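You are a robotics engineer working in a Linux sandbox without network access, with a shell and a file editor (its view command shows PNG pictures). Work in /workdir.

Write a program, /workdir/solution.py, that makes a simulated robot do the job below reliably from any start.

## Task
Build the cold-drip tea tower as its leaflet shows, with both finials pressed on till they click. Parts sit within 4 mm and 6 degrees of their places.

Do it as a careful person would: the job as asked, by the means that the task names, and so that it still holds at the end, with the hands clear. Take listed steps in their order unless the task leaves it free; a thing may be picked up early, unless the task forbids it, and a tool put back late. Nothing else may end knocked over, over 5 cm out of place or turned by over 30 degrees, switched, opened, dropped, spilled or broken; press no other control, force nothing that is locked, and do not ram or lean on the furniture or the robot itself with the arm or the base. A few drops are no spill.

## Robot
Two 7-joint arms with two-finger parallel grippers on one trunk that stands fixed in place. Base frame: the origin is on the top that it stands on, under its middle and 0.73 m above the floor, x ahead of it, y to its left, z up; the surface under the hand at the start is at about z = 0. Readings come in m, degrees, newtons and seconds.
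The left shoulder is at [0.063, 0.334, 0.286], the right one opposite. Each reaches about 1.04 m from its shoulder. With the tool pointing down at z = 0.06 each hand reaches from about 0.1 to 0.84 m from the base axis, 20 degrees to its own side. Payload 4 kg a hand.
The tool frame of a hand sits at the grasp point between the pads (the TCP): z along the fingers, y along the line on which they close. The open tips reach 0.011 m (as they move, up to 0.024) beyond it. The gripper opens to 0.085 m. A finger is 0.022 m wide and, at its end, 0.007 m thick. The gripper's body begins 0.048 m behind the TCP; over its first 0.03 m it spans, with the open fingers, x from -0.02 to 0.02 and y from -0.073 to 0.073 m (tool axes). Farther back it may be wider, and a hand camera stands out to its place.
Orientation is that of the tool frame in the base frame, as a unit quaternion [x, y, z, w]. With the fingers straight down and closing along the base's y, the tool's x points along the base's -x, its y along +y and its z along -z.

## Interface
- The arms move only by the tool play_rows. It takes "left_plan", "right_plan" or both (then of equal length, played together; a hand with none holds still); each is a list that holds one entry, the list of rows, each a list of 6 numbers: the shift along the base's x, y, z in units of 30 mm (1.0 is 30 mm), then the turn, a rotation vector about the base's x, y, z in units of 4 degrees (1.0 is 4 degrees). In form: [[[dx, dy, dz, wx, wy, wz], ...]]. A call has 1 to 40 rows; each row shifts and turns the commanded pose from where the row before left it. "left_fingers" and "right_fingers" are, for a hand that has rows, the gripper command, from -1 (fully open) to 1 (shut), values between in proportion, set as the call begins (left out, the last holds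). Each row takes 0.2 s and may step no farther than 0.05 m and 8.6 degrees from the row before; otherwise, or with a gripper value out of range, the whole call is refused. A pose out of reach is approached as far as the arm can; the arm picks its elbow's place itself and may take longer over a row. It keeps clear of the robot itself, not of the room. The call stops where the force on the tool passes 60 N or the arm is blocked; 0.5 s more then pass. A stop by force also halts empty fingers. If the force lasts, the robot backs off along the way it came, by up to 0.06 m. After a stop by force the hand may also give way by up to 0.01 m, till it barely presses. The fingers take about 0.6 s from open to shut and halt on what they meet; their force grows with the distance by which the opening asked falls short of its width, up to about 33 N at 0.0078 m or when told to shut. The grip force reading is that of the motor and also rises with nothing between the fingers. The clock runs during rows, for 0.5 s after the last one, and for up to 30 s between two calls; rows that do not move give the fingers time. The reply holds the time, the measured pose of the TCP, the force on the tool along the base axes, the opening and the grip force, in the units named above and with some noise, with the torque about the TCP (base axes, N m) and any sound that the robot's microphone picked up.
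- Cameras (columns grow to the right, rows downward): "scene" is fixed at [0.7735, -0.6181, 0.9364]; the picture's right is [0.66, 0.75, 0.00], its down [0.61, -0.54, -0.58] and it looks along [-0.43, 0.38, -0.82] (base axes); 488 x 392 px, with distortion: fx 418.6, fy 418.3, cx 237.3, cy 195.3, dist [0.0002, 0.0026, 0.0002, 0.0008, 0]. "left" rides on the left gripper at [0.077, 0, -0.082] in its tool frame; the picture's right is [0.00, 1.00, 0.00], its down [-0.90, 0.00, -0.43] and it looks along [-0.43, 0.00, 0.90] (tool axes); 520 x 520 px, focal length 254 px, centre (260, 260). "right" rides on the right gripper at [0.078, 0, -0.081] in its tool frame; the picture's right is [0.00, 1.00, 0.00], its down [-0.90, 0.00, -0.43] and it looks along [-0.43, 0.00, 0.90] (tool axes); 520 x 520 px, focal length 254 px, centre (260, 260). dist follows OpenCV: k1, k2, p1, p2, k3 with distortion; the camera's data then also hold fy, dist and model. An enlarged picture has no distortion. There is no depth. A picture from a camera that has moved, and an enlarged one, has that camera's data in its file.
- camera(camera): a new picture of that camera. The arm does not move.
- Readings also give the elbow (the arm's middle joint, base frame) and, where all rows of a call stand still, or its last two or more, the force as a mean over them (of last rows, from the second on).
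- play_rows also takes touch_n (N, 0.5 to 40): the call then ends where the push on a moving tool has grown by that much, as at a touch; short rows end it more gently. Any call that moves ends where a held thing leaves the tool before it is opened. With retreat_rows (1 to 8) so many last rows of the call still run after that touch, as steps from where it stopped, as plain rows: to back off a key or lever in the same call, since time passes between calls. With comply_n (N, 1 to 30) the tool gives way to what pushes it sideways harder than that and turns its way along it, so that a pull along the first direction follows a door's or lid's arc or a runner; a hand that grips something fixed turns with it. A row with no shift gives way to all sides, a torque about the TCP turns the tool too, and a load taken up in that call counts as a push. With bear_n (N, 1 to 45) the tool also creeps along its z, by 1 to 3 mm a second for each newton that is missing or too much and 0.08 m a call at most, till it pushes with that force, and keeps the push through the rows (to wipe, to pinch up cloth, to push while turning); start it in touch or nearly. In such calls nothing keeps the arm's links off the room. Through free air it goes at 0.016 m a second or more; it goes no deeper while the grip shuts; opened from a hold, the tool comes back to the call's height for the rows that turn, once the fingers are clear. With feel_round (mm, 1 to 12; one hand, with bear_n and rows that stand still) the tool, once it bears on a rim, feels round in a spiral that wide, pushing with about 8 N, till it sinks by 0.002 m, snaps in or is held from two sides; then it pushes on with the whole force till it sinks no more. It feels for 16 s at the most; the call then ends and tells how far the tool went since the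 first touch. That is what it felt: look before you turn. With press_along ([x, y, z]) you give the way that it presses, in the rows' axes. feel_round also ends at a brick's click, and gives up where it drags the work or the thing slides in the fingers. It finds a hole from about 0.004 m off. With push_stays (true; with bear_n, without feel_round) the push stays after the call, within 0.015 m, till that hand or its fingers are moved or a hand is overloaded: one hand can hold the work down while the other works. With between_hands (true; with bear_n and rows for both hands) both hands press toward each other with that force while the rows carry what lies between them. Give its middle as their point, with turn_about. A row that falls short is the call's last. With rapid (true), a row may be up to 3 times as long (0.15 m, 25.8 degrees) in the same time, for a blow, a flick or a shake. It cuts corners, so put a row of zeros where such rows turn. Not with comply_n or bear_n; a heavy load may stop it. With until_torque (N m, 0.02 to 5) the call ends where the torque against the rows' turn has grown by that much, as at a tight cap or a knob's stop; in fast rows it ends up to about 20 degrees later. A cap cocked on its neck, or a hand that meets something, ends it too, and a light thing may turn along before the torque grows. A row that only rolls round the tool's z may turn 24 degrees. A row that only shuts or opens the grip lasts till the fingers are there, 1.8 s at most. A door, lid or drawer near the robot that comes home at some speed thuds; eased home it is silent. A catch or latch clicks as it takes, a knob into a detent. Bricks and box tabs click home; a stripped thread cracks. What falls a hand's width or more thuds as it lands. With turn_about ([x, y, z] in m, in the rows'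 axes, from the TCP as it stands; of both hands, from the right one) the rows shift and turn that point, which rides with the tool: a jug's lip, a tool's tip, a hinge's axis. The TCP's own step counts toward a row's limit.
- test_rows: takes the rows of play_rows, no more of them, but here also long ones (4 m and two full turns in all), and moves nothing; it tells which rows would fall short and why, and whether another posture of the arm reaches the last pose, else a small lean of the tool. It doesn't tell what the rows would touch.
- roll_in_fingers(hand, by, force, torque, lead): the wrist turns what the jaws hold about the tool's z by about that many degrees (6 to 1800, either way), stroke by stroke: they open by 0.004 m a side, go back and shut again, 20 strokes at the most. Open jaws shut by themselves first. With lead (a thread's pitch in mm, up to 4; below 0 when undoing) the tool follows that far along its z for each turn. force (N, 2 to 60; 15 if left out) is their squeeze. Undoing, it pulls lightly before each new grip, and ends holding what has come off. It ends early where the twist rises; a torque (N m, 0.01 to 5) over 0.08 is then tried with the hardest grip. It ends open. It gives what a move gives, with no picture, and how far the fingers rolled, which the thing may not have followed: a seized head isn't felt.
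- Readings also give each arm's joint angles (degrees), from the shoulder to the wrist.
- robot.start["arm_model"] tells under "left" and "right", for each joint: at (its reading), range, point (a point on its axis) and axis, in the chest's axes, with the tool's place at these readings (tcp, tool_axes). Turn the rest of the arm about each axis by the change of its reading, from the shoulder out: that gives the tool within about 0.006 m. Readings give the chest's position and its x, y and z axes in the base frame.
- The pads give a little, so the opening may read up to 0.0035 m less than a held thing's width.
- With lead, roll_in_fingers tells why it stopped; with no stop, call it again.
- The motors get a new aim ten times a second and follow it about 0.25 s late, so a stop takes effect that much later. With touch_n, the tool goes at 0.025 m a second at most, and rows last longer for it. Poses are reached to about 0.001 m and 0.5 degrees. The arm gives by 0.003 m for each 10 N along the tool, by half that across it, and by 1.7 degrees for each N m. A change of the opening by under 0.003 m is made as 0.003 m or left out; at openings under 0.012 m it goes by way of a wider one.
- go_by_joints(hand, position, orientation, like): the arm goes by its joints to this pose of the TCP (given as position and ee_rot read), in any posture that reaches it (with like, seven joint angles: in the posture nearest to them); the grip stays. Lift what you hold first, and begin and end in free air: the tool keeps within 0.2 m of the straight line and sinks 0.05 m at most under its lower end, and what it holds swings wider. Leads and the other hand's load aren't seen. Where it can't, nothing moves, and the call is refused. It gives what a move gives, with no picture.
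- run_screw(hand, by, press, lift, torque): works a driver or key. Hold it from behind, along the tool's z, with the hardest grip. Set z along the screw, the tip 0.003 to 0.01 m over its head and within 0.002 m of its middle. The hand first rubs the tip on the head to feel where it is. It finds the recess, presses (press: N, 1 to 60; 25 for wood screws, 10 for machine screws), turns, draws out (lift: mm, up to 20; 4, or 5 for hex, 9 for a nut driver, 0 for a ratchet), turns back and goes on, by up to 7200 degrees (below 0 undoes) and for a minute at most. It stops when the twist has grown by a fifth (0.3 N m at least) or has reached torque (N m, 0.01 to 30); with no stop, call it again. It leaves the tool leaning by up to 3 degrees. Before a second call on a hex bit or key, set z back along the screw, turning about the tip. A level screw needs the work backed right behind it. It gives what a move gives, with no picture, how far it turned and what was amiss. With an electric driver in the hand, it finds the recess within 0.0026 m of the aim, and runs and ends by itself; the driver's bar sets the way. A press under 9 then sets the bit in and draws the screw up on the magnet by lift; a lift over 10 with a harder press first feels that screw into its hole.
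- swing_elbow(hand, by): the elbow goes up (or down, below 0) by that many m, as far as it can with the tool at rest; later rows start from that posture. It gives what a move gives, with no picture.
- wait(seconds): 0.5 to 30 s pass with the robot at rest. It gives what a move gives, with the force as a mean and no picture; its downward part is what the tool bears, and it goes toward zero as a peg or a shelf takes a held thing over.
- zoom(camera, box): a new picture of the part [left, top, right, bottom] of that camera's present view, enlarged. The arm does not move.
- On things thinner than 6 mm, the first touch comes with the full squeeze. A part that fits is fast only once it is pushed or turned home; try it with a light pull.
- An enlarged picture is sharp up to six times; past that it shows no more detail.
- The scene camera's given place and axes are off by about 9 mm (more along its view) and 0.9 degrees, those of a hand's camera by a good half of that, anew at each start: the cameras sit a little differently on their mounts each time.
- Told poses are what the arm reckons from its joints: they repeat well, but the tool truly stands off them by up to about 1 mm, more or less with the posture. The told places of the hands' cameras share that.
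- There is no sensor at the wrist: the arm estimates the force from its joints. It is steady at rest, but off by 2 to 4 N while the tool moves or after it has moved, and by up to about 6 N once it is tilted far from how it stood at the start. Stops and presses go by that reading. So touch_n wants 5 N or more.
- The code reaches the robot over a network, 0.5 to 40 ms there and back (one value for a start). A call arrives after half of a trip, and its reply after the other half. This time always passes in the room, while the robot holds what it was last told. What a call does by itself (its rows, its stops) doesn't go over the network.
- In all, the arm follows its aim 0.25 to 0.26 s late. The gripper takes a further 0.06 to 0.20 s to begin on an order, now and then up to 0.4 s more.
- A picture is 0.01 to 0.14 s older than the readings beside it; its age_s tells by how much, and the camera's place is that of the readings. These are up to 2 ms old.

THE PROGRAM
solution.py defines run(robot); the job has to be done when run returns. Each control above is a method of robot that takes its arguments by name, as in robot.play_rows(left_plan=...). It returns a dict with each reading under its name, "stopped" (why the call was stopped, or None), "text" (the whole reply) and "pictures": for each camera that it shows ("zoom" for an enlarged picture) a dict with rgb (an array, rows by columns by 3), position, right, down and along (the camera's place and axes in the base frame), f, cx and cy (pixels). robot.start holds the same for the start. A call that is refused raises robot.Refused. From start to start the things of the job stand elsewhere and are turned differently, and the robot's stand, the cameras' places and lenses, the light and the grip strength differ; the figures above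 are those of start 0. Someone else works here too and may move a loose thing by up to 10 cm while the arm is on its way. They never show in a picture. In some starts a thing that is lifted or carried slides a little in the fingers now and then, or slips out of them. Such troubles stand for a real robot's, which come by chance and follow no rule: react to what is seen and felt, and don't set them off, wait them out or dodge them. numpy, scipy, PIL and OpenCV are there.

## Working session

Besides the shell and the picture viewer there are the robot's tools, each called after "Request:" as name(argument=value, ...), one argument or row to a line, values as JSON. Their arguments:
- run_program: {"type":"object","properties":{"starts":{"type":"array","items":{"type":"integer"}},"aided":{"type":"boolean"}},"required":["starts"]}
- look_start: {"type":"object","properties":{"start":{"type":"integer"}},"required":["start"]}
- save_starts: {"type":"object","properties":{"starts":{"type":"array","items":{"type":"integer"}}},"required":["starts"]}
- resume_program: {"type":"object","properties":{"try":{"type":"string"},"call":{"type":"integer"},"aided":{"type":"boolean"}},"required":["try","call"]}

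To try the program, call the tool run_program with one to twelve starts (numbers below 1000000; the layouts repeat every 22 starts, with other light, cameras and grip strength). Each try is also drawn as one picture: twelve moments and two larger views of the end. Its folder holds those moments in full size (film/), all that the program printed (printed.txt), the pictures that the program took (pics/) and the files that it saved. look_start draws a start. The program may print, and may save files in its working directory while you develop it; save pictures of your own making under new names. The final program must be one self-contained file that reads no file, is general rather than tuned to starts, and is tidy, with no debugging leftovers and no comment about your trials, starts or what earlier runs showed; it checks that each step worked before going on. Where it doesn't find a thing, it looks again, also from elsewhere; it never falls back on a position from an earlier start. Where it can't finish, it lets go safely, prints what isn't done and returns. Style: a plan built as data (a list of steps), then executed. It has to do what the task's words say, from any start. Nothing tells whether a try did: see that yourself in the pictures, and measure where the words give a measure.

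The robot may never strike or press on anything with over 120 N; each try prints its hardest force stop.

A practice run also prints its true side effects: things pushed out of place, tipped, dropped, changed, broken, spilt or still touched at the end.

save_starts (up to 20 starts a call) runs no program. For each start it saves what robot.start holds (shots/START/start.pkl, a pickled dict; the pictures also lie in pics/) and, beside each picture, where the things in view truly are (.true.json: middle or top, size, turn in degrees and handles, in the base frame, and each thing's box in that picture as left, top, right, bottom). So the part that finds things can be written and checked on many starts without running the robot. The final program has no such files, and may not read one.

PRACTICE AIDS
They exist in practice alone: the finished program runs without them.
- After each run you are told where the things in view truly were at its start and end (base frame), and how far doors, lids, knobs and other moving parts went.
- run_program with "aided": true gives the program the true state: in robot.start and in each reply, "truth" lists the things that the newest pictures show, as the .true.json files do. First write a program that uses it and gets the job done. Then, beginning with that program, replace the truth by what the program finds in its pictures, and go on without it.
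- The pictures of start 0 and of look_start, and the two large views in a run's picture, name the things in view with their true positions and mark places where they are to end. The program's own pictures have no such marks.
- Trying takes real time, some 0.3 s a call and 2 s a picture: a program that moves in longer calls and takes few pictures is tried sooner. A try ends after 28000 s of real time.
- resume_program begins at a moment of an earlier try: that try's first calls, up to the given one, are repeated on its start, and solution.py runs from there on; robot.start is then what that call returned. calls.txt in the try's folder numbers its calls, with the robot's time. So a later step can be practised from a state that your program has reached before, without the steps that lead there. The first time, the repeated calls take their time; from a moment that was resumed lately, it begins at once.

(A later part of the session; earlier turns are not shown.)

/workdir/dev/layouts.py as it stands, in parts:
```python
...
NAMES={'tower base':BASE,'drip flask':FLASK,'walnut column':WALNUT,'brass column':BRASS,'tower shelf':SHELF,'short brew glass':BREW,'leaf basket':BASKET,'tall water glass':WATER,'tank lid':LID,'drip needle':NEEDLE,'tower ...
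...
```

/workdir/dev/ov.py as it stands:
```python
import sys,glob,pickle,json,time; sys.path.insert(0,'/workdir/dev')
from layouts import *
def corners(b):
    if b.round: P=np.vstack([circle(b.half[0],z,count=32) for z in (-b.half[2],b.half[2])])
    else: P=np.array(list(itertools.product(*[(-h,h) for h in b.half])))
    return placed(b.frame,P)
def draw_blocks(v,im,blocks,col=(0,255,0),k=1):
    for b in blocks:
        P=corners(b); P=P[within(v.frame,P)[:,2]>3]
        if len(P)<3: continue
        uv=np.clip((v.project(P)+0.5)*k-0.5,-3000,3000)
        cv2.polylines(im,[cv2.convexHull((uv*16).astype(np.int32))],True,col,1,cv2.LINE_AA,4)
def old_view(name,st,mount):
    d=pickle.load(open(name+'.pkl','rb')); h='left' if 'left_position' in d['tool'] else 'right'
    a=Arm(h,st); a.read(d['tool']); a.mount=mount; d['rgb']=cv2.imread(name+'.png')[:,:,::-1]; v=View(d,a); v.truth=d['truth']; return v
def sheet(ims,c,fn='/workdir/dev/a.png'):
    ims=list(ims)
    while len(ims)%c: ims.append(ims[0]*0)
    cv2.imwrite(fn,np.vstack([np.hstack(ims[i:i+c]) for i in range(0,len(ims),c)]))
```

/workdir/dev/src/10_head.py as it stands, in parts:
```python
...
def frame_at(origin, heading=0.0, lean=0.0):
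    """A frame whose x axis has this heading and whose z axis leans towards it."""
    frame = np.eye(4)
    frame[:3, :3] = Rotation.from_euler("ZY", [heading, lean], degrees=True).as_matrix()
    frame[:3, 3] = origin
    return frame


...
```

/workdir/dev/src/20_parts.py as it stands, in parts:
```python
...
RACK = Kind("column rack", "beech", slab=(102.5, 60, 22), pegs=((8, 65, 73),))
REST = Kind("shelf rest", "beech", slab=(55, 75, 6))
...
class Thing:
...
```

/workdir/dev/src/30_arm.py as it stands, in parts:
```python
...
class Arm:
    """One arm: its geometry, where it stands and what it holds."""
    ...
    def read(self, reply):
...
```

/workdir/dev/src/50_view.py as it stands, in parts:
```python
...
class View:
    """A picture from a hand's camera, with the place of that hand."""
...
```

Request:
run_program(
  starts=[22,23,24,25,26,27,28,29,30,31,32],
  aided=true,
)

```text
start 22: the program ran to its end; ended at 91 s after 53 calls; force stops 0; side effects: none; picture: runs/015_start22/film.png
truly, at the start (base frame, m): tower base middle [0.293, -0.177, 0.02], turned 139.0 degrees; drip flask middle [0.172, -0.319, 0.04], turned -37.0 degrees; walnut column middle [0.653, -0.323, 0.067], turned 124.0 degrees; brass column middle [0.595, -0.363, 0.059], turned 124.0 degrees; tower shelf middle [0.487, -0.435, 0.021], turned 136.0 degrees; walnut column middle [0.611, -0.261, 0.067], turned 124.0 degrees; brass column middle [0.553, -0.301, 0.059], turned 124.0 degrees; tower shelf middle [0.425, -0.5, 0.021], turned 136.0 degrees; short brew glass middle [0.112, -0.12, 0.032], turned -90.0 degrees; leaf basket middle [0.209, 0.097, 0.024], turned 168.0 degrees; tall water glass middle [0.361, -0.381, 0.044], turned -46.0 degrees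; tank lid middle [0.146, -0.023, 0.009], turned 76.0 degrees; drip needle middle [0.546, -0.227, 0.071], turned 124.0 degrees; tower finial middle [0.445, -0.157, 0.011], turned 50.0 degrees; tower finial middle [0.505, -0.121, 0.011], turned 25.0 degrees; shelf rest middle [0.456, -0.468, 0.008], turned 136.0 degrees
truly, at the end (base frame, m): tower base middle [0.293, -0.177, 0.02], turned 139.0 degrees; drip flask middle [0.172, -0.319, 0.04], turned -37.0 degrees; walnut column middle [0.653, -0.323, 0.067], turned 124.0 degrees; brass column middle [0.595, -0.363, 0.059], turned 124.0 degrees; tower shelf middle [0.487, -0.435, 0.021], turned 136.0 degrees; walnut column middle [0.611, -0.261, 0.067], turned 124.0 degrees; brass column middle [0.553, -0.301, 0.059], turned 124.0 degrees; tower shelf middle [0.425, -0.5, 0.021], turned 136.0 degrees; short brew glass middle [0.112, -0.12, 0.032], turned -90.0 degrees; leaf basket middle [0.209, 0.097, 0.024], turned 168.0 degrees; tall water glass middle [0.361, -0.381, 0.044], turned -46.0 degrees; tank lid middle [0.146, -0.023, 0.009], turned 76.0 degrees; drip needle middle [0.546, -0.227, 0.071], turned 124.0 degrees; tower finial middle [0.445, -0.157, 0.011], turned 50.0 degrees; tower finial middle [0.505, -0.121, 0.011], turned 25.0 degrees; leaflet middle [0.184, -0.623, 0.133], turned 120.0 degrees
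time 90.8 real 74 elbow [49, 15, 87, 109, 24, 32, 19, 5, 21, 17, 65, 45, 96, 114, 31, 159, 173, 88, 70, 30, 4] [np.float64(1.7), np.float64(-25.7)]

start 23: the program ran to its end; ended at 91 s after 53 calls; force stops 0; side effects: none; picture: runs/015_start23/film.png
truly, at the start (base frame, m): tower base middle [0.326, 0.123, 0.02], turned -17.0 degrees; drip flask middle [0.255, -0.118, 0.04], turned 109.0 degrees; walnut column middle [0.662, 0.302, 0.067], turned -165.0 degrees; brass column middle [0.68, 0.235, 0.059], turned -165.0 degrees; tower shelf middle [0.612, 0.108, 0.021], turned -174.0 degrees; walnut column middle [0.59, 0.283, 0.067], turned -165.0 degrees; brass column middle [0.608, 0.215, 0.059], turned -165.0 degrees; tower shelf middle [0.621, 0.018, 0.021], turned -174.0 degrees; short brew glass middle [0.327, 0.309, 0.032], turned 164.0 degrees; leaf basket middle [0.14, -0.086, 0.024], turned 147.0 degrees; drip needle middle [0.536, 0.233, 0.071], turned -165.0 degrees; tower finial middle [0.379, -0.02, 0.011], turned 35.0 degrees; tower finial middle [0.177, 0.126, 0.011], turned -52.0 degrees; column rack middle [0.606, 0.251, 0.033], turned -165.0 degrees; leaflet middle [0.64, -0.142, 0.133], turned 179.0 degrees; shelf rest middle [0.616, 0.063, 0.008], turned -174.0 degrees
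truly, at the end (base frame, m): tower base middle [0.326, 0.123, 0.02], turned -17.0 degrees; drip flask middle [0.255, -0.118, 0.04], turned 109.0 degrees; walnut column middle [0.662, 0.302, 0.067], turned -165.0 degrees; brass column middle [0.68, 0.235, 0.059], turned -165.0 degrees; tower shelf middle [0.612, 0.108, 0.021], turned -174.0 degrees; walnut column middle [0.59, 0.283, 0.067], turned -165.0 degrees; brass column middle [0.608, 0.215, 0.059], turned -165.0 degrees; tower shelf middle [0.621, 0.018, 0.021], turned -174.0 degrees; short brew glass middle [0.327, 0.309, 0.032], turned 164.0 degrees; leaf basket middle [0.14, -0.086, 0.024], turned 147.0 degrees; tall water glass middle [0.104, 0.157, 0.044], turned -171.0 degrees; tank lid middle [0.187, 0.352, 0.009], turned 147.0 degrees; drip needle middle [0.536, 0.233, 0.071], turned -165.0 degrees; tower finial middle [0.379, -0.02, 0.011], turned 35.0 degrees; tower finial middle [0.177, 0.126, 0.011], turned -52.0 degrees; leaflet middle [0.64, -0.142, 0.133], turned 179.0 degrees
time 91.4 real 78 elbow [50, 2, 59, 82, 89, 0, 57, 39, 25, 5, 13, 70, 63, 152, 27, 107, 76, 1, 46, 3, 37] [np.float64(42.2), np.float64(-21.7)]

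start 24: the program ran to its end; ended at 93 s after 53 calls; force stops 0; side effects: none; picture: runs/015_start24/film.png
truly, at the start (base frame, m): tower base middle [0.32, 0.11, 0.02], turned 180.0 degrees; drip flask middle [0.158, 0.264, 0.04], turned -155.0 degrees; walnut column middle [0.685, 0.266, 0.067], turned 178.0 degrees; brass column middle [0.683, 0.196, 0.059], turned 178.0 degrees; tower shelf middle [0.574, 0.087, 0.021], turned 169.0 degrees; walnut column middle [0.61, 0.268, 0.067], turned 178.0 degrees; brass column middle [0.608, 0.198, 0.059], turned 178.0 degrees; tower shelf middle [0.556, -0.001, 0.021], turned 169.0 degrees; short brew glass middle [0.174, -0.105, 0.032], turned -96.0 degrees; leaf basket middle [0.407, 0.232, 0.024], turned -144.0 degrees; tall water glass middle [0.279, -0.018, 0.044], turned 8.0 degrees; tank lid middle [0.305, 0.253, 0.009], turned 11.0 degrees; drip needle middle [0.544, 0.235, 0.071], turned 178.0 degrees; tower finial middle [0.1, 0.088, 0.011], turned 165.0 degrees; tower finial middle [0.411, 0.313, 0.011], turned -131.0 degrees; leaflet middle [0.488, -0.249, 0.133], turned -160.0 degrees
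truly, at the end (base frame, m): tower base middle [0.32, 0.11, 0.02], turned 180.0 degrees; drip flask middle [0.158, 0.264, 0.04], turned -155.0 degrees; walnut column middle [0.685, 0.266, 0.067], turned 178.0 degrees; brass column middle [0.683, 0.196, 0.059], turned 178.0 degrees; tower shelf middle [0.574, 0.087, 0.021], turned 169.0 degrees; walnut column middle [0.61, 0.268, 0.067], turned 178.0 degrees; brass column middle [0.608, 0.198, 0.059], turned 178.0 degrees; tower shelf middle [0.556, -0.001, 0.021], turned 169.0 degrees; short brew glass middle [0.174, -0.105, 0.032], turned -96.0 degrees; leaf basket middle [0.407, 0.232, 0.024], turned -144.0 degrees; tall water glass middle [0.279, -0.018, 0.044], turned 8.0 degrees; tank lid middle [0.305, 0.253, 0.009], turned 11.0 degrees; drip needle middle [0.544, 0.235, 0.071], turned 178.0 degrees; tower finial middle [0.1, 0.088, 0.011], turned 165.0 degrees; tower finial middle [0.411, 0.313, 0.011], turned -131.0 degrees; leaflet middle [0.488, -0.249, 0.133], turned -160.0 degrees
time 93.1 real 79 elbow [48, 4, 62, 83, 93, 0, 56, 38, 24, 5, 25, 71, 74, 156, 28, 109, 75, 2, 46, 4, 38] [np.float64(43.7), np.float64(-21.8)]

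start 25: the program ran to its end; ended at 92 s after 52 calls; force stops 0; side effects: none; picture: runs/015_start25/film.png
truly, at the start (base frame, m): tower base middle [0.309, -0.321, 0.02], turned -135.0 degrees; drip flask middle [0.201, 0.05, 0.04], turned -69.0 degrees; walnut column middle [0.658, -0.264, 0.067], turned 144.0 degrees; brass column middle [0.617, -0.321, 0.059], turned 144.0 degrees; tower shelf middle [0.447, -0.474, 0.021], turned 137.0 degrees; walnut column middle [0.598, -0.22, 0.067], turned 144.0 degrees; brass column middle [0.556, -0.277, 0.059], turned 144.0 degrees; tower shelf middle [0.386, -0.54, 0.021], turned 137.0 degrees; short brew glass middle [0.148, -0.224, 0.032], turned -114.0 degrees; leaf basket middle [0.326, -0.071, 0.024], turned 25.0 degrees; tall water glass middle [0.017, -0.157, 0.044], turned -158.0 degrees; tank lid middle [0.249, -0.14, 0.009], turned 25.0 degrees; drip needle middle [0.524, -0.21, 0.071], turned 144.0 degrees; tower finial middle [0.35, -0.165, 0.011], turned -26.0 degrees; tower finial middle [0.227, -0.054, 0.011], turned 92.0 degrees; shelf rest middle [0.417, -0.507, 0.008], turned 137.0 degrees
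truly, at the end (base frame, m): tower base middle [0.309, -0.321, 0.02], turned -135.0 degrees; drip flask middle [0.201, 0.05, 0.04], turned -69.0 degrees; walnut column middle [0.658, -0.264, 0.067], turned 144.0 degrees; brass column middle [0.617, -0.321, 0.059], turned 144.0 degrees; tower shelf middle [0.447, -0.474, 0.021], turned 137.0 degrees; walnut column middle [0.598, -0.22, 0.067], turned 144.0 degrees; brass column middle [0.556, -0.277, 0.059], turned 144.0 degrees; tower shelf middle [0.386, -0.54, 0.021], turned 137.0 degrees; short brew glass middle [0.148, -0.224, 0.032], turned -114.0 degrees; leaf basket middle [0.326, -0.071, 0.024], turned 25.0 degrees; tall water glass middle [0.017, -0.157, 0.044], turned -158.0 degrees; tank lid middle [0.249, -0.14, 0.009], turned 25.0 degrees; drip needle middle [0.524, -0.21, 0.071], turned 144.0 degrees; tower finial middle [0.35, -0.165, 0.011], turned -26.0 degrees; tower finial middle [0.227, -0.054, 0.011], turned 92.0 degrees; shelf rest middle [0.417, -0.507, 0.008], turned 137.0 degrees
time 92.2 real 83 elbow [48, 12, 87, 110, 22, 33, 21, 7, 18, 5, 25, 27, 51, 55, 34, 71, 166, 49, 22, 15, 0] [np.float64(5.7), np.float64(-27.8)]

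start 26: the program ran to its end; ended at 90 s after 51 calls; force stops 0; side effects: none; picture: runs/015_start26/film.png
truly, at the start (base frame, m): tower base middle [0.301, -0.134, 0.02], turned -116.0 degrees; drip flask middle [0.149, 0.077, 0.04], turned 0.0 degrees; walnut column middle [0.651, -0.218, 0.067], turned 130.0 degrees; brass column middle [0.597, -0.263, 0.059], turned 130.0 degrees; tower shelf middle [0.47, -0.271, 0.021], turned 122.0 degrees; walnut column middle [0.602, -0.16, 0.067], turned 130.0 degrees; brass column middle [0.549, -0.206, 0.059], turned 130.0 degrees; tower shelf middle [0.394, -0.319, 0.021], turned 122.0 degrees; short brew glass middle [0.184, 0.246, 0.032], turned 38.0 degrees; leaf basket middle [0.286, 0.071, 0.024], turned 75.0 degrees; tall water glass middle [0.114, -0.118, 0.044], turned -144.0 degrees; tank lid middle [0.403, 0.038, 0.009], turned -46.0 degrees; drip needle middle [0.533, -0.133, 0.071], turned 130.0 degrees; tower finial middle [0.51, -0.052, 0.011], turned 60.0 degrees; tower finial middle [0.166, 0.169, 0.011], turned 84.0 degrees; leaflet middle [0.317, -0.553, 0.133], turned 126.0 degrees
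truly, at the end (base frame, m): tower base middle [0.301, -0.134, 0.02], turned -116.0 degrees; drip flask middle [0.149, 0.077, 0.04], turned 0.0 degrees; walnut column middle [0.651, -0.218, 0.067], turned 130.0 degrees; brass column middle [0.597, -0.263, 0.059], turned 130.0 degrees; tower shelf middle [0.47, -0.271, 0.021], turned 122.0 degrees; walnut column middle [0.602, -0.16, 0.067], turned 130.0 degrees; brass column middle [0.549, -0.206, 0.059], turned 130.0 degrees; tower shelf middle [0.394, -0.319, 0.021], turned 122.0 degrees; short brew glass middle [0.184, 0.246, 0.032], turned 38.0 degrees; leaf basket middle [0.286, 0.071, 0.024], turned 75.0 degrees; tall water glass middle [0.114, -0.118, 0.044], turned -144.0 degrees; tank lid middle [0.403, 0.038, 0.009], turned -46.0 degrees; drip needle middle [0.533, -0.133, 0.071], turned 130.0 degrees; tower finial middle [0.51, -0.052, 0.011], turned 60.0 degrees; tower finial middle [0.166, 0.169, 0.011], turned 84.0 degrees; leaflet middle [0.317, -0.553, 0.133], turned 126.0 degrees
time 89.8 real 87 elbow [48, 14, 88, 109, 23, 33, 21, 5, 19, 18, 74, 23, 110, 152, 34, 163, 166, 88, 63, 30, 3] [np.float64(2.6), np.float64(-28.4)]

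start 27: the program ran to its end; ended at 93 s after 53 calls; force stops 0; side effects: none; picture: runs/015_start27/film.png
truly, at the start (base frame, m): tower base middle [0.3, 0.143, 0.02], turned 178.0 degrees; drip flask middle [0.027, 0.101, 0.04], turned -12.0 degrees; walnut column middle [0.667, 0.26, 0.067], turned 163.0 degrees; brass column middle [0.647, 0.194, 0.059], turned 163.0 degrees; tower shelf middle [0.591, 0.095, 0.021], turned 169.0 degrees; walnut column middle [0.595, 0.282, 0.067], turned 163.0 degrees; brass column middle [0.575, 0.215, 0.059], turned 163.0 degrees; tower shelf middle [0.574, 0.007, 0.021], turned 169.0 degrees; short brew glass middle [0.065, -0.127, 0.032], turned 50.0 degrees; leaf basket middle [0.172, -0.053, 0.024], turned 57.0 degrees; tall water glass middle [0.262, -0.011, 0.044], turned -169.0 degrees; tank lid middle [-0.055, 0.201, 0.009], turned 118.0 degrees; drip needle middle [0.523, 0.268, 0.071], turned 163.0 degrees; tower finial middle [0.17, 0.247, 0.011], turned 26.0 degrees; tower finial middle [0.31, 0.266, 0.011], turned -82.0 degrees; leaflet middle [0.535, -0.206, 0.133], turned -170.0 degrees
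truly, at the end (base frame, m): tower base middle [0.3, 0.143, 0.02], turned 178.0 degrees; drip flask middle [0.027, 0.101, 0.04], turned -12.0 degrees; walnut column middle [0.667, 0.26, 0.067], turned 163.0 degrees; brass column middle [0.647, 0.194, 0.059], turned 163.0 degrees; tower shelf middle [0.591, 0.095, 0.021], turned 169.0 degrees; walnut column middle [0.595, 0.282, 0.067], turned 163.0 degrees; brass column middle [0.575, 0.215, 0.059], turned 163.0 degrees; tower shelf middle [0.574, 0.007, 0.021], turned 169.0 degrees; short brew glass middle [0.065, -0.127, 0.032], turned 50.0 degrees; leaf basket middle [0.172, -0.053, 0.024], turned 57.0 degrees; tall water glass middle [0.262, -0.011, 0.044], turned -169.0 degrees; tank lid middle [-0.055, 0.201, 0.009], turned 118.0 degrees; drip needle middle [0.523, 0.268, 0.071], turned 163.0 degrees; tower finial middle [0.17, 0.247, 0.011], turned 26.0 degrees; tower finial middle [0.31, 0.266, 0.011], turned -82.0 degrees; leaflet middle [0.535, -0.206, 0.133], turned -170.0 degrees
time 92.9 real 83 elbow [50, 4, 60, 81, 90, 0, 56, 37, 24, 5, 15, 74, 63, 156, 28, 91, 63, 12, 36, 5, 43] [np.float64(47.8), np.float64(-21.5)]

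start 28: the program ran to its end; ended at 92 s after 53 calls; force stops 0; side effects: none; picture: runs/015_start28/film.png
truly, at the start (base frame, m): tower base middle [0.35, 0.115, 0.02], turned -175.0 degrees; drip flask middle [0.109, 0.008, 0.04], turned -106.0 degrees; walnut column middle [0.644, 0.307, 0.067], turned 172.0 degrees; brass column middle [0.634, 0.238, 0.059], turned 172.0 degrees; tower shelf middle [0.56, 0.15, 0.021], turned -169.0 degrees; walnut column middle [0.57, 0.318, 0.067], turned 172.0 degrees; brass column middle [0.559, 0.248, 0.059], turned 172.0 degrees; tower shelf middle [0.577, 0.062, 0.021], turned -169.0 degrees; short brew glass middle [0.195, -0.002, 0.032], turned 37.0 degrees; leaf basket middle [0.105, 0.142, 0.024], turned 172.0 degrees; tall water glass middle [0.295, -0.041, 0.044], turned -67.0 degrees; tank lid middle [0.111, -0.172, 0.009], turned -114.0 degrees; drip needle middle [0.5, 0.293, 0.071], turned 172.0 degrees; tower finial middle [0.355, 0.305, 0.011], turned -97.0 degrees; tower finial middle [0.184, 0.268, 0.011], turned -12.0 degrees; leaflet middle [0.452, -0.273, 0.133], turned -172.0 degrees
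truly, at the end (base frame, m): tower base middle [0.35, 0.115, 0.02], turned -175.0 degrees; drip flask middle [0.109, 0.008, 0.04], turned -106.0 degrees; walnut column middle [0.644, 0.307, 0.067], turned 172.0 degrees; brass column middle [0.634, 0.238, 0.059], turned 172.0 degrees; tower shelf middle [0.56, 0.15, 0.021], turned -169.0 degrees; walnut column middle [0.57, 0.318, 0.067], turned 172.0 degrees; brass column middle [0.559, 0.248, 0.059], turned 172.0 degrees; tower shelf middle [0.577, 0.062, 0.021], turned -169.0 degrees; short brew glass middle [0.195, -0.002, 0.032], turned 37.0 degrees; leaf basket middle [0.105, 0.142, 0.024], turned 172.0 degrees; tall water glass middle [0.295, -0.041, 0.044], turned -67.0 degrees; tank lid middle [0.111, -0.172, 0.009], turned -114.0 degrees; drip needle middle [0.5, 0.293, 0.071], turned 172.0 degrees; tower finial middle [0.355, 0.305, 0.011], turned -97.0 degrees; tower finial middle [0.184, 0.268, 0.011], turned -12.0 degrees; leaflet middle [0.452, -0.273, 0.133], turned -172.0 degrees
time 92.4 real 72 elbow [50, 3, 59, 81, 88, 0, 55, 36, 23, 4, 12, 70, 59, 150, 24, 112, 71, 11, 44, 8, 36] [np.float64(41.4), np.float64(-19.0)]

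start 29: the program ran to its end; ended at 91 s after 52 calls; force stops 0; side effects: none; picture: runs/015_start29/film.png
truly, at the start (base frame, m): tower base middle [0.426, -0.153, 0.02], turned 39.0 degrees; drip flask middle [0.177, -0.195, 0.04], turned -33.0 degrees; walnut column middle [0.659, -0.352, 0.067], turned 126.0 degrees; brass column middle [0.602, -0.394, 0.059], turned 126.0 degrees; tower shelf middle [0.503, -0.423, 0.021], turned 149.0 degrees; walnut column middle [0.615, -0.292, 0.067], turned 126.0 degrees; brass column middle [0.558, -0.333, 0.059], turned 126.0 degrees; tower shelf middle [0.456, -0.5, 0.021], turned 149.0 degrees; short brew glass middle [0.249, 0.097, 0.032], turned 34.0 degrees; leaf basket middle [0.222, -0.065, 0.024], turned 169.0 degrees; tall water glass middle [0.291, -0.001, 0.044], turned 6.0 degrees; tank lid middle [0.258, -0.243, 0.009], turned 45.0 degrees; drip needle middle [0.548, -0.26, 0.071], turned 126.0 degrees; tower finial middle [0.114, -0.028, 0.011], turned -143.0 degrees; tower finial middle [0.152, 0.109, 0.011], turned 46.0 degrees; leaflet middle [0.295, -0.594, 0.133], turned 131.0 degrees
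truly, at the end (base frame, m): tower base middle [0.426, -0.153, 0.02], turned 39.0 degrees; drip flask middle [0.177, -0.195, 0.04], turned -33.0 degrees; walnut column middle [0.659, -0.352, 0.067], turned 126.0 degrees; brass column middle [0.602, -0.394, 0.059], turned 126.0 degrees; tower shelf middle [0.503, -0.423, 0.021], turned 149.0 degrees; walnut column middle [0.615, -0.292, 0.067], turned 126.0 degrees; brass column middle [0.558, -0.333, 0.059], turned 126.0 degrees; tower shelf middle [0.456, -0.5, 0.021], turned 149.0 degrees; short brew glass middle [0.249, 0.097, 0.032], turned 34.0 degrees; leaf basket middle [0.222, -0.065, 0.024], turned 169.0 degrees; tall water glass middle [0.291, -0.001, 0.044], turned 6.0 degrees; tank lid middle [0.258, -0.243, 0.009], turned 45.0 degrees; drip needle middle [0.548, -0.26, 0.071], turned 126.0 degrees; tower finial middle [0.114, -0.028, 0.011], turned -143.0 degrees; tower finial middle [0.152, 0.109, 0.011], turned 46.0 degrees; leaflet middle [0.295, -0.594, 0.133], turned 131.0 degrees
time 91.3 real 78 elbow [49, 15, 87, 110, 22, 30, 19, 3, 21, 9, 8, 21, 60, 113, 11, 129, 162, 74, 52, 23, 9] [np.float64(-3.2), np.float64(-6.4)]

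start 30: the program ran to its end; ended at 91 s after 51 calls; force stops 0; side effects: none; picture: runs/015_start30/film.png
truly, at the start (base frame, m): tower base middle [0.371, 0.09, 0.02], turned -93.0 degrees; drip flask middle [0.423, 0.292, 0.04], turned 24.0 degrees; walnut column middle [0.685, 0.305, 0.067], turned 179.0 degrees; brass column middle [0.684, 0.235, 0.059], turned 179.0 degrees; tower shelf middle [0.592, 0.096, 0.021], turned -178.0 degrees; walnut column middle [0.61, 0.306, 0.067], turned 179.0 degrees; brass column middle [0.609, 0.236, 0.059], turned 179.0 degrees; tower shelf middle [0.595, 0.006, 0.021], turned -178.0 degrees; short brew glass middle [-0.088, 0.2, 0.032], turned -91.0 degrees; leaf basket middle [0.304, 0.309, 0.024], turned -154.0 degrees; tall water glass middle [0.186, -0.016, 0.044], turned 91.0 degrees; tank lid middle [0.118, 0.231, 0.009], turned -3.0 degrees; drip needle middle [0.545, 0.272, 0.071], turned 179.0 degrees; tower finial middle [0.266, 0.175, 0.011], turned 139.0 degrees; tower finial middle [0.271, 0.234, 0.011], turned 71.0 degrees; leaflet middle [0.49, -0.189, 0.133], turned -171.0 degrees
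truly, at the end (base frame, m): tower base middle [0.371, 0.09, 0.02], turned -93.0 degrees; drip flask middle [0.423, 0.292, 0.04], turned 24.0 degrees; walnut column middle [0.685, 0.305, 0.067], turned 179.0 degrees; brass column middle [0.684, 0.235, 0.059], turned 179.0 degrees; tower shelf middle [0.592, 0.096, 0.021], turned -178.0 degrees; walnut column middle [0.61, 0.306, 0.067], turned 179.0 degrees; brass column middle [0.609, 0.236, 0.059], turned 179.0 degrees; tower shelf middle [0.595, 0.006, 0.021], turned -178.0 degrees; short brew glass middle [-0.088, 0.2, 0.032], turned -91.0 degrees; leaf basket middle [0.304, 0.309, 0.024], turned -154.0 degrees; tall water glass middle [0.186, -0.016, 0.044], turned 91.0 degrees; tank lid middle [0.118, 0.231, 0.009], turned -3.0 degrees; drip needle middle [0.545, 0.272, 0.071], turned 179.0 degrees; tower finial middle [0.266, 0.175, 0.011], turned 139.0 degrees; tower finial middle [0.271, 0.234, 0.011], turned 71.0 degrees; leaflet middle [0.49, -0.189, 0.133], turned -171.0 degrees
time 91.0 real 79 elbow [56, 4, 65, 87, 95, 0, 55, 37, 23, 0, 8, 64, 61, 147, 24, 130, 74, 41, 89, 31, 15] [np.float64(22.4), np.float64(-18.8)]

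start 31: the program ran to its end; ended at 91 s after 53 calls; force stops 0; side effects: none; picture: runs/015_start31/film.png
truly, at the start (base frame, m): tower base middle [0.304, -0.201, 0.02], turned 44.0 degrees; drip flask middle [0.428, 0.011, 0.04], turned -28.0 degrees; walnut column middle [0.669, -0.291, 0.067], turned 114.0 degrees; brass column middle [0.605, -0.32, 0.059], turned 114.0 degrees; tower shelf middle [0.455, -0.374, 0.021], turned 143.0 degrees; walnut column middle [0.638, -0.223, 0.067], turned 114.0 degrees; brass column middle [0.574, -0.251, 0.059], turned 114.0 degrees; tower shelf middle [0.4, -0.445, 0.021], turned 143.0 degrees; short brew glass middle [0.147, 0.155, 0.032], turned 14.0 degrees; leaf basket middle [0.252, 0.025, 0.024], turned -39.0 degrees; tall water glass middle [0.056, -0.206, 0.044], turned -2.0 degrees; tank lid middle [0.141, -0.133, 0.009], turned -133.0 degrees; drip needle middle [0.58, -0.178, 0.071], turned 114.0 degrees; tower finial middle [0.508, -0.126, 0.011], turned -23.0 degrees; tower finial middle [0.219, 0.112, 0.011], turned -175.0 degrees; leaflet middle [0.258, -0.573, 0.133], turned 138.0 degrees
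truly, at the end (base frame, m): tower base middle [0.304, -0.201, 0.02], turned 44.0 degrees; drip flask middle [0.428, 0.011, 0.04], turned -28.0 degrees; walnut column middle [0.669, -0.291, 0.067], turned 114.0 degrees; brass column middle [0.605, -0.32, 0.059], turned 114.0 degrees; tower shelf middle [0.455, -0.374, 0.021], turned 143.0 degrees; walnut column middle [0.638, -0.223, 0.067], turned 114.0 degrees; brass column middle [0.574, -0.251, 0.059], turned 114.0 degrees; tower shelf middle [0.4, -0.445, 0.021], turned 143.0 degrees; short brew glass middle [0.147, 0.155, 0.032], turned 14.0 degrees; leaf basket middle [0.252, 0.025, 0.024], turned -39.0 degrees; tall water glass middle [0.056, -0.206, 0.044], turned -2.0 degrees; tank lid middle [0.141, -0.133, 0.009], turned -133.0 degrees; drip needle middle [0.58, -0.178, 0.071], turned 114.0 degrees; tower finial middle [0.508, -0.126, 0.011], turned -23.0 degrees; tower finial middle [0.219, 0.112, 0.011], turned -175.0 degrees; leaflet middle [0.258, -0.573, 0.133], turned 138.0 degrees
time 91.2 real 72 elbow [48, 13, 87, 108, 22, 33, 21, 6, 18, 14, 53, 36, 83, 112, 35, 145, 169, 85, 60, 27, 4] [np.float64(0.8), np.float64(-28.6)]

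start 32: the program ran to its end; ended at 88 s after 52 calls; force stops 0; side effects: none; picture: runs/015_start32/film.png
truly, at the start (base frame, m): tower base middle [0.384, -0.138, 0.02], turned -143.0 degrees; drip flask middle [0.403, 0.089, 0.04], turned 47.0 degrees; walnut column middle [0.681, -0.312, 0.067], turned 113.0 degrees; brass column middle [0.616, -0.34, 0.059], turned 113.0 degrees; tower shelf middle [0.423, -0.338, 0.021], turned 137.0 degrees; walnut column middle [0.652, -0.243, 0.067], turned 113.0 degrees; brass column middle [0.587, -0.271, 0.059], turned 113.0 degrees; tower shelf middle [0.362, -0.404, 0.021], turned 137.0 degrees; short brew glass middle [0.184, -0.221, 0.032], turned -34.0 degrees; leaf basket middle [0.182, 0.191, 0.024], turned -69.0 degrees; tall water glass middle [0.071, -0.142, 0.044], turned 155.0 degrees; tank lid middle [0.297, -0.039, 0.009], turned 153.0 degrees; drip needle middle [0.594, -0.197, 0.071], turned 113.0 degrees; tower finial middle [0.32, 0.117, 0.011], turned -131.0 degrees; tower finial middle [0.494, -0.021, 0.011], turned 17.0 degrees; leaflet middle [0.278, -0.566, 0.133], turned 135.0 degrees
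truly, at the end (base frame, m): tower base middle [0.384, -0.138, 0.02], turned -143.0 degrees; drip flask middle [0.403, 0.089, 0.04], turned 47.0 degrees; walnut column middle [0.681, -0.312, 0.067], turned 113.0 degrees; brass column middle [0.616, -0.34, 0.059], turned 113.0 degrees; tower shelf middle [0.423, -0.338, 0.021], turned 137.0 degrees; walnut column middle [0.652, -0.243, 0.067], turned 113.0 degrees; brass column middle [0.587, -0.271, 0.059], turned 113.0 degrees; tower shelf middle [0.362, -0.404, 0.021], turned 137.0 degrees; short brew glass middle [0.184, -0.221, 0.032], turned -34.0 degrees; leaf basket middle [0.182, 0.191, 0.024], turned -69.0 degrees; tall water glass middle [0.071, -0.142, 0.044], turned 155.0 degrees; tank lid middle [0.297, -0.039, 0.009], turned 153.0 degrees; drip needle middle [0.594, -0.197, 0.071], turned 113.0 degrees; tower finial middle [0.32, 0.117, 0.011], turned -131.0 degrees; tower finial middle [0.494, -0.021, 0.011], turned 17.0 degrees; leaflet middle [0.278, -0.566, 0.133], turned 135.0 degrees
time 88.1 real 77 elbow [48, 17, 87, 109, 22, 29, 18, 2, 22, 0, 38, 15, 68, 112, 12, 145, 164, 81, 61, 23, 5] [np.float64(-0.1), np.float64(-6.6)]
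```

```bash
cd /workdir; cat >> dev/ov.py <<'E'
ALL=dict(NAMES); ALL.update({'column rack':RACK,'shelf rest':REST})
def decode(p): return {**p,'rgb':cv2.imdecode(p['rgb'],1)}
def true_things(T):
    out=[]
    for t in T:
        if t['name'] in ALL:
            k=ALL[t['name']]; c=np.array(t['centre'])*1000.
            f=frame_at(c,t['yaw']+180,t['tilt']) if t['tilt']>30 else frame_at(c,t['yaw'])
            f[:3,3]=c-f[:3,2]*k.height/2
            if k in (RACK,REST): f[2,3]=0
            th=Thing(k,f)
            if not any(o.kind is k and np.linalg.norm(o.foot-th.foot)<8 for o in out): out.append(th)
    return out
def load(run):
    st,log=pickle.load(open(glob.glob(f'/workdir/runs/{run}/log.pkl')[0],'rb'))
    arms={h:Arm(h,st) for h in ('left','right')}; views=[]; T=list(st.get('truth',[])); phase='survey'
    for name,kw,r in log:
        if name=='calib': phase='calib'
        if not isinstance(r,dict): continue
        for a in arms.values():
            if a.name+'_position' in r: a.read(r)
        T+=r.get('truth',[])
        if name in ('camera','zoom') and kw['camera']!='scene':
            v=View(decode(r['pictures']['zoom' if name=='zoom' else kw['camera']]),arms[kw['camera']]); v.phase=phase; v.zoom=name=='zoom'; views.append(v)
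    return st,arms,views,true_things(T),T
E
cd dev; cat > t1.py <<'E'
from ov import *
ims=[]
for s in range(22,33):
    st,arms,views,things,T=load(f'015_start{s}')
    ims.append(cv2.resize(views[0].rgb[:,:,::-1],(390,390),interpolation=cv2.INTER_AREA))
print(len(views),[(v.arm.name[0],v.phase[0],int(v.focal)) for v in views])
ims.append(cv2.resize(views[1].rgb[:,:,::-1],(390,390)))
sheet(ims,4)
E
python t1.py
```

```text
28 [('r', 's', 254), ('l', 's', 254), ('l', 's', 254), ('l', 's', 254), ('r', 's', 254), ('r', 's', 254), ('r', 's', 254), ('r', 's', 254), ('r', 'c', 254), ('r', 'c', 413), ('r', 'c', 254), ('r', 'c', 436), ('r', 'c', 254), ('r', 'c', 587), ('r', 'c', 254), ('r', 'c', 433), ('r', 'c', 254), ('r', 'c', 418), ('l', 'c', 254), ('l', 'c', 415), ('l', 'c', 254), ('l', 'c', 572), ('l', 'c', 254), ('l', 'c', 587), ('l', 'c', 254), ('l', 'c', 443), ('l', 'c', 254), ('l', 'c', 420)]
```

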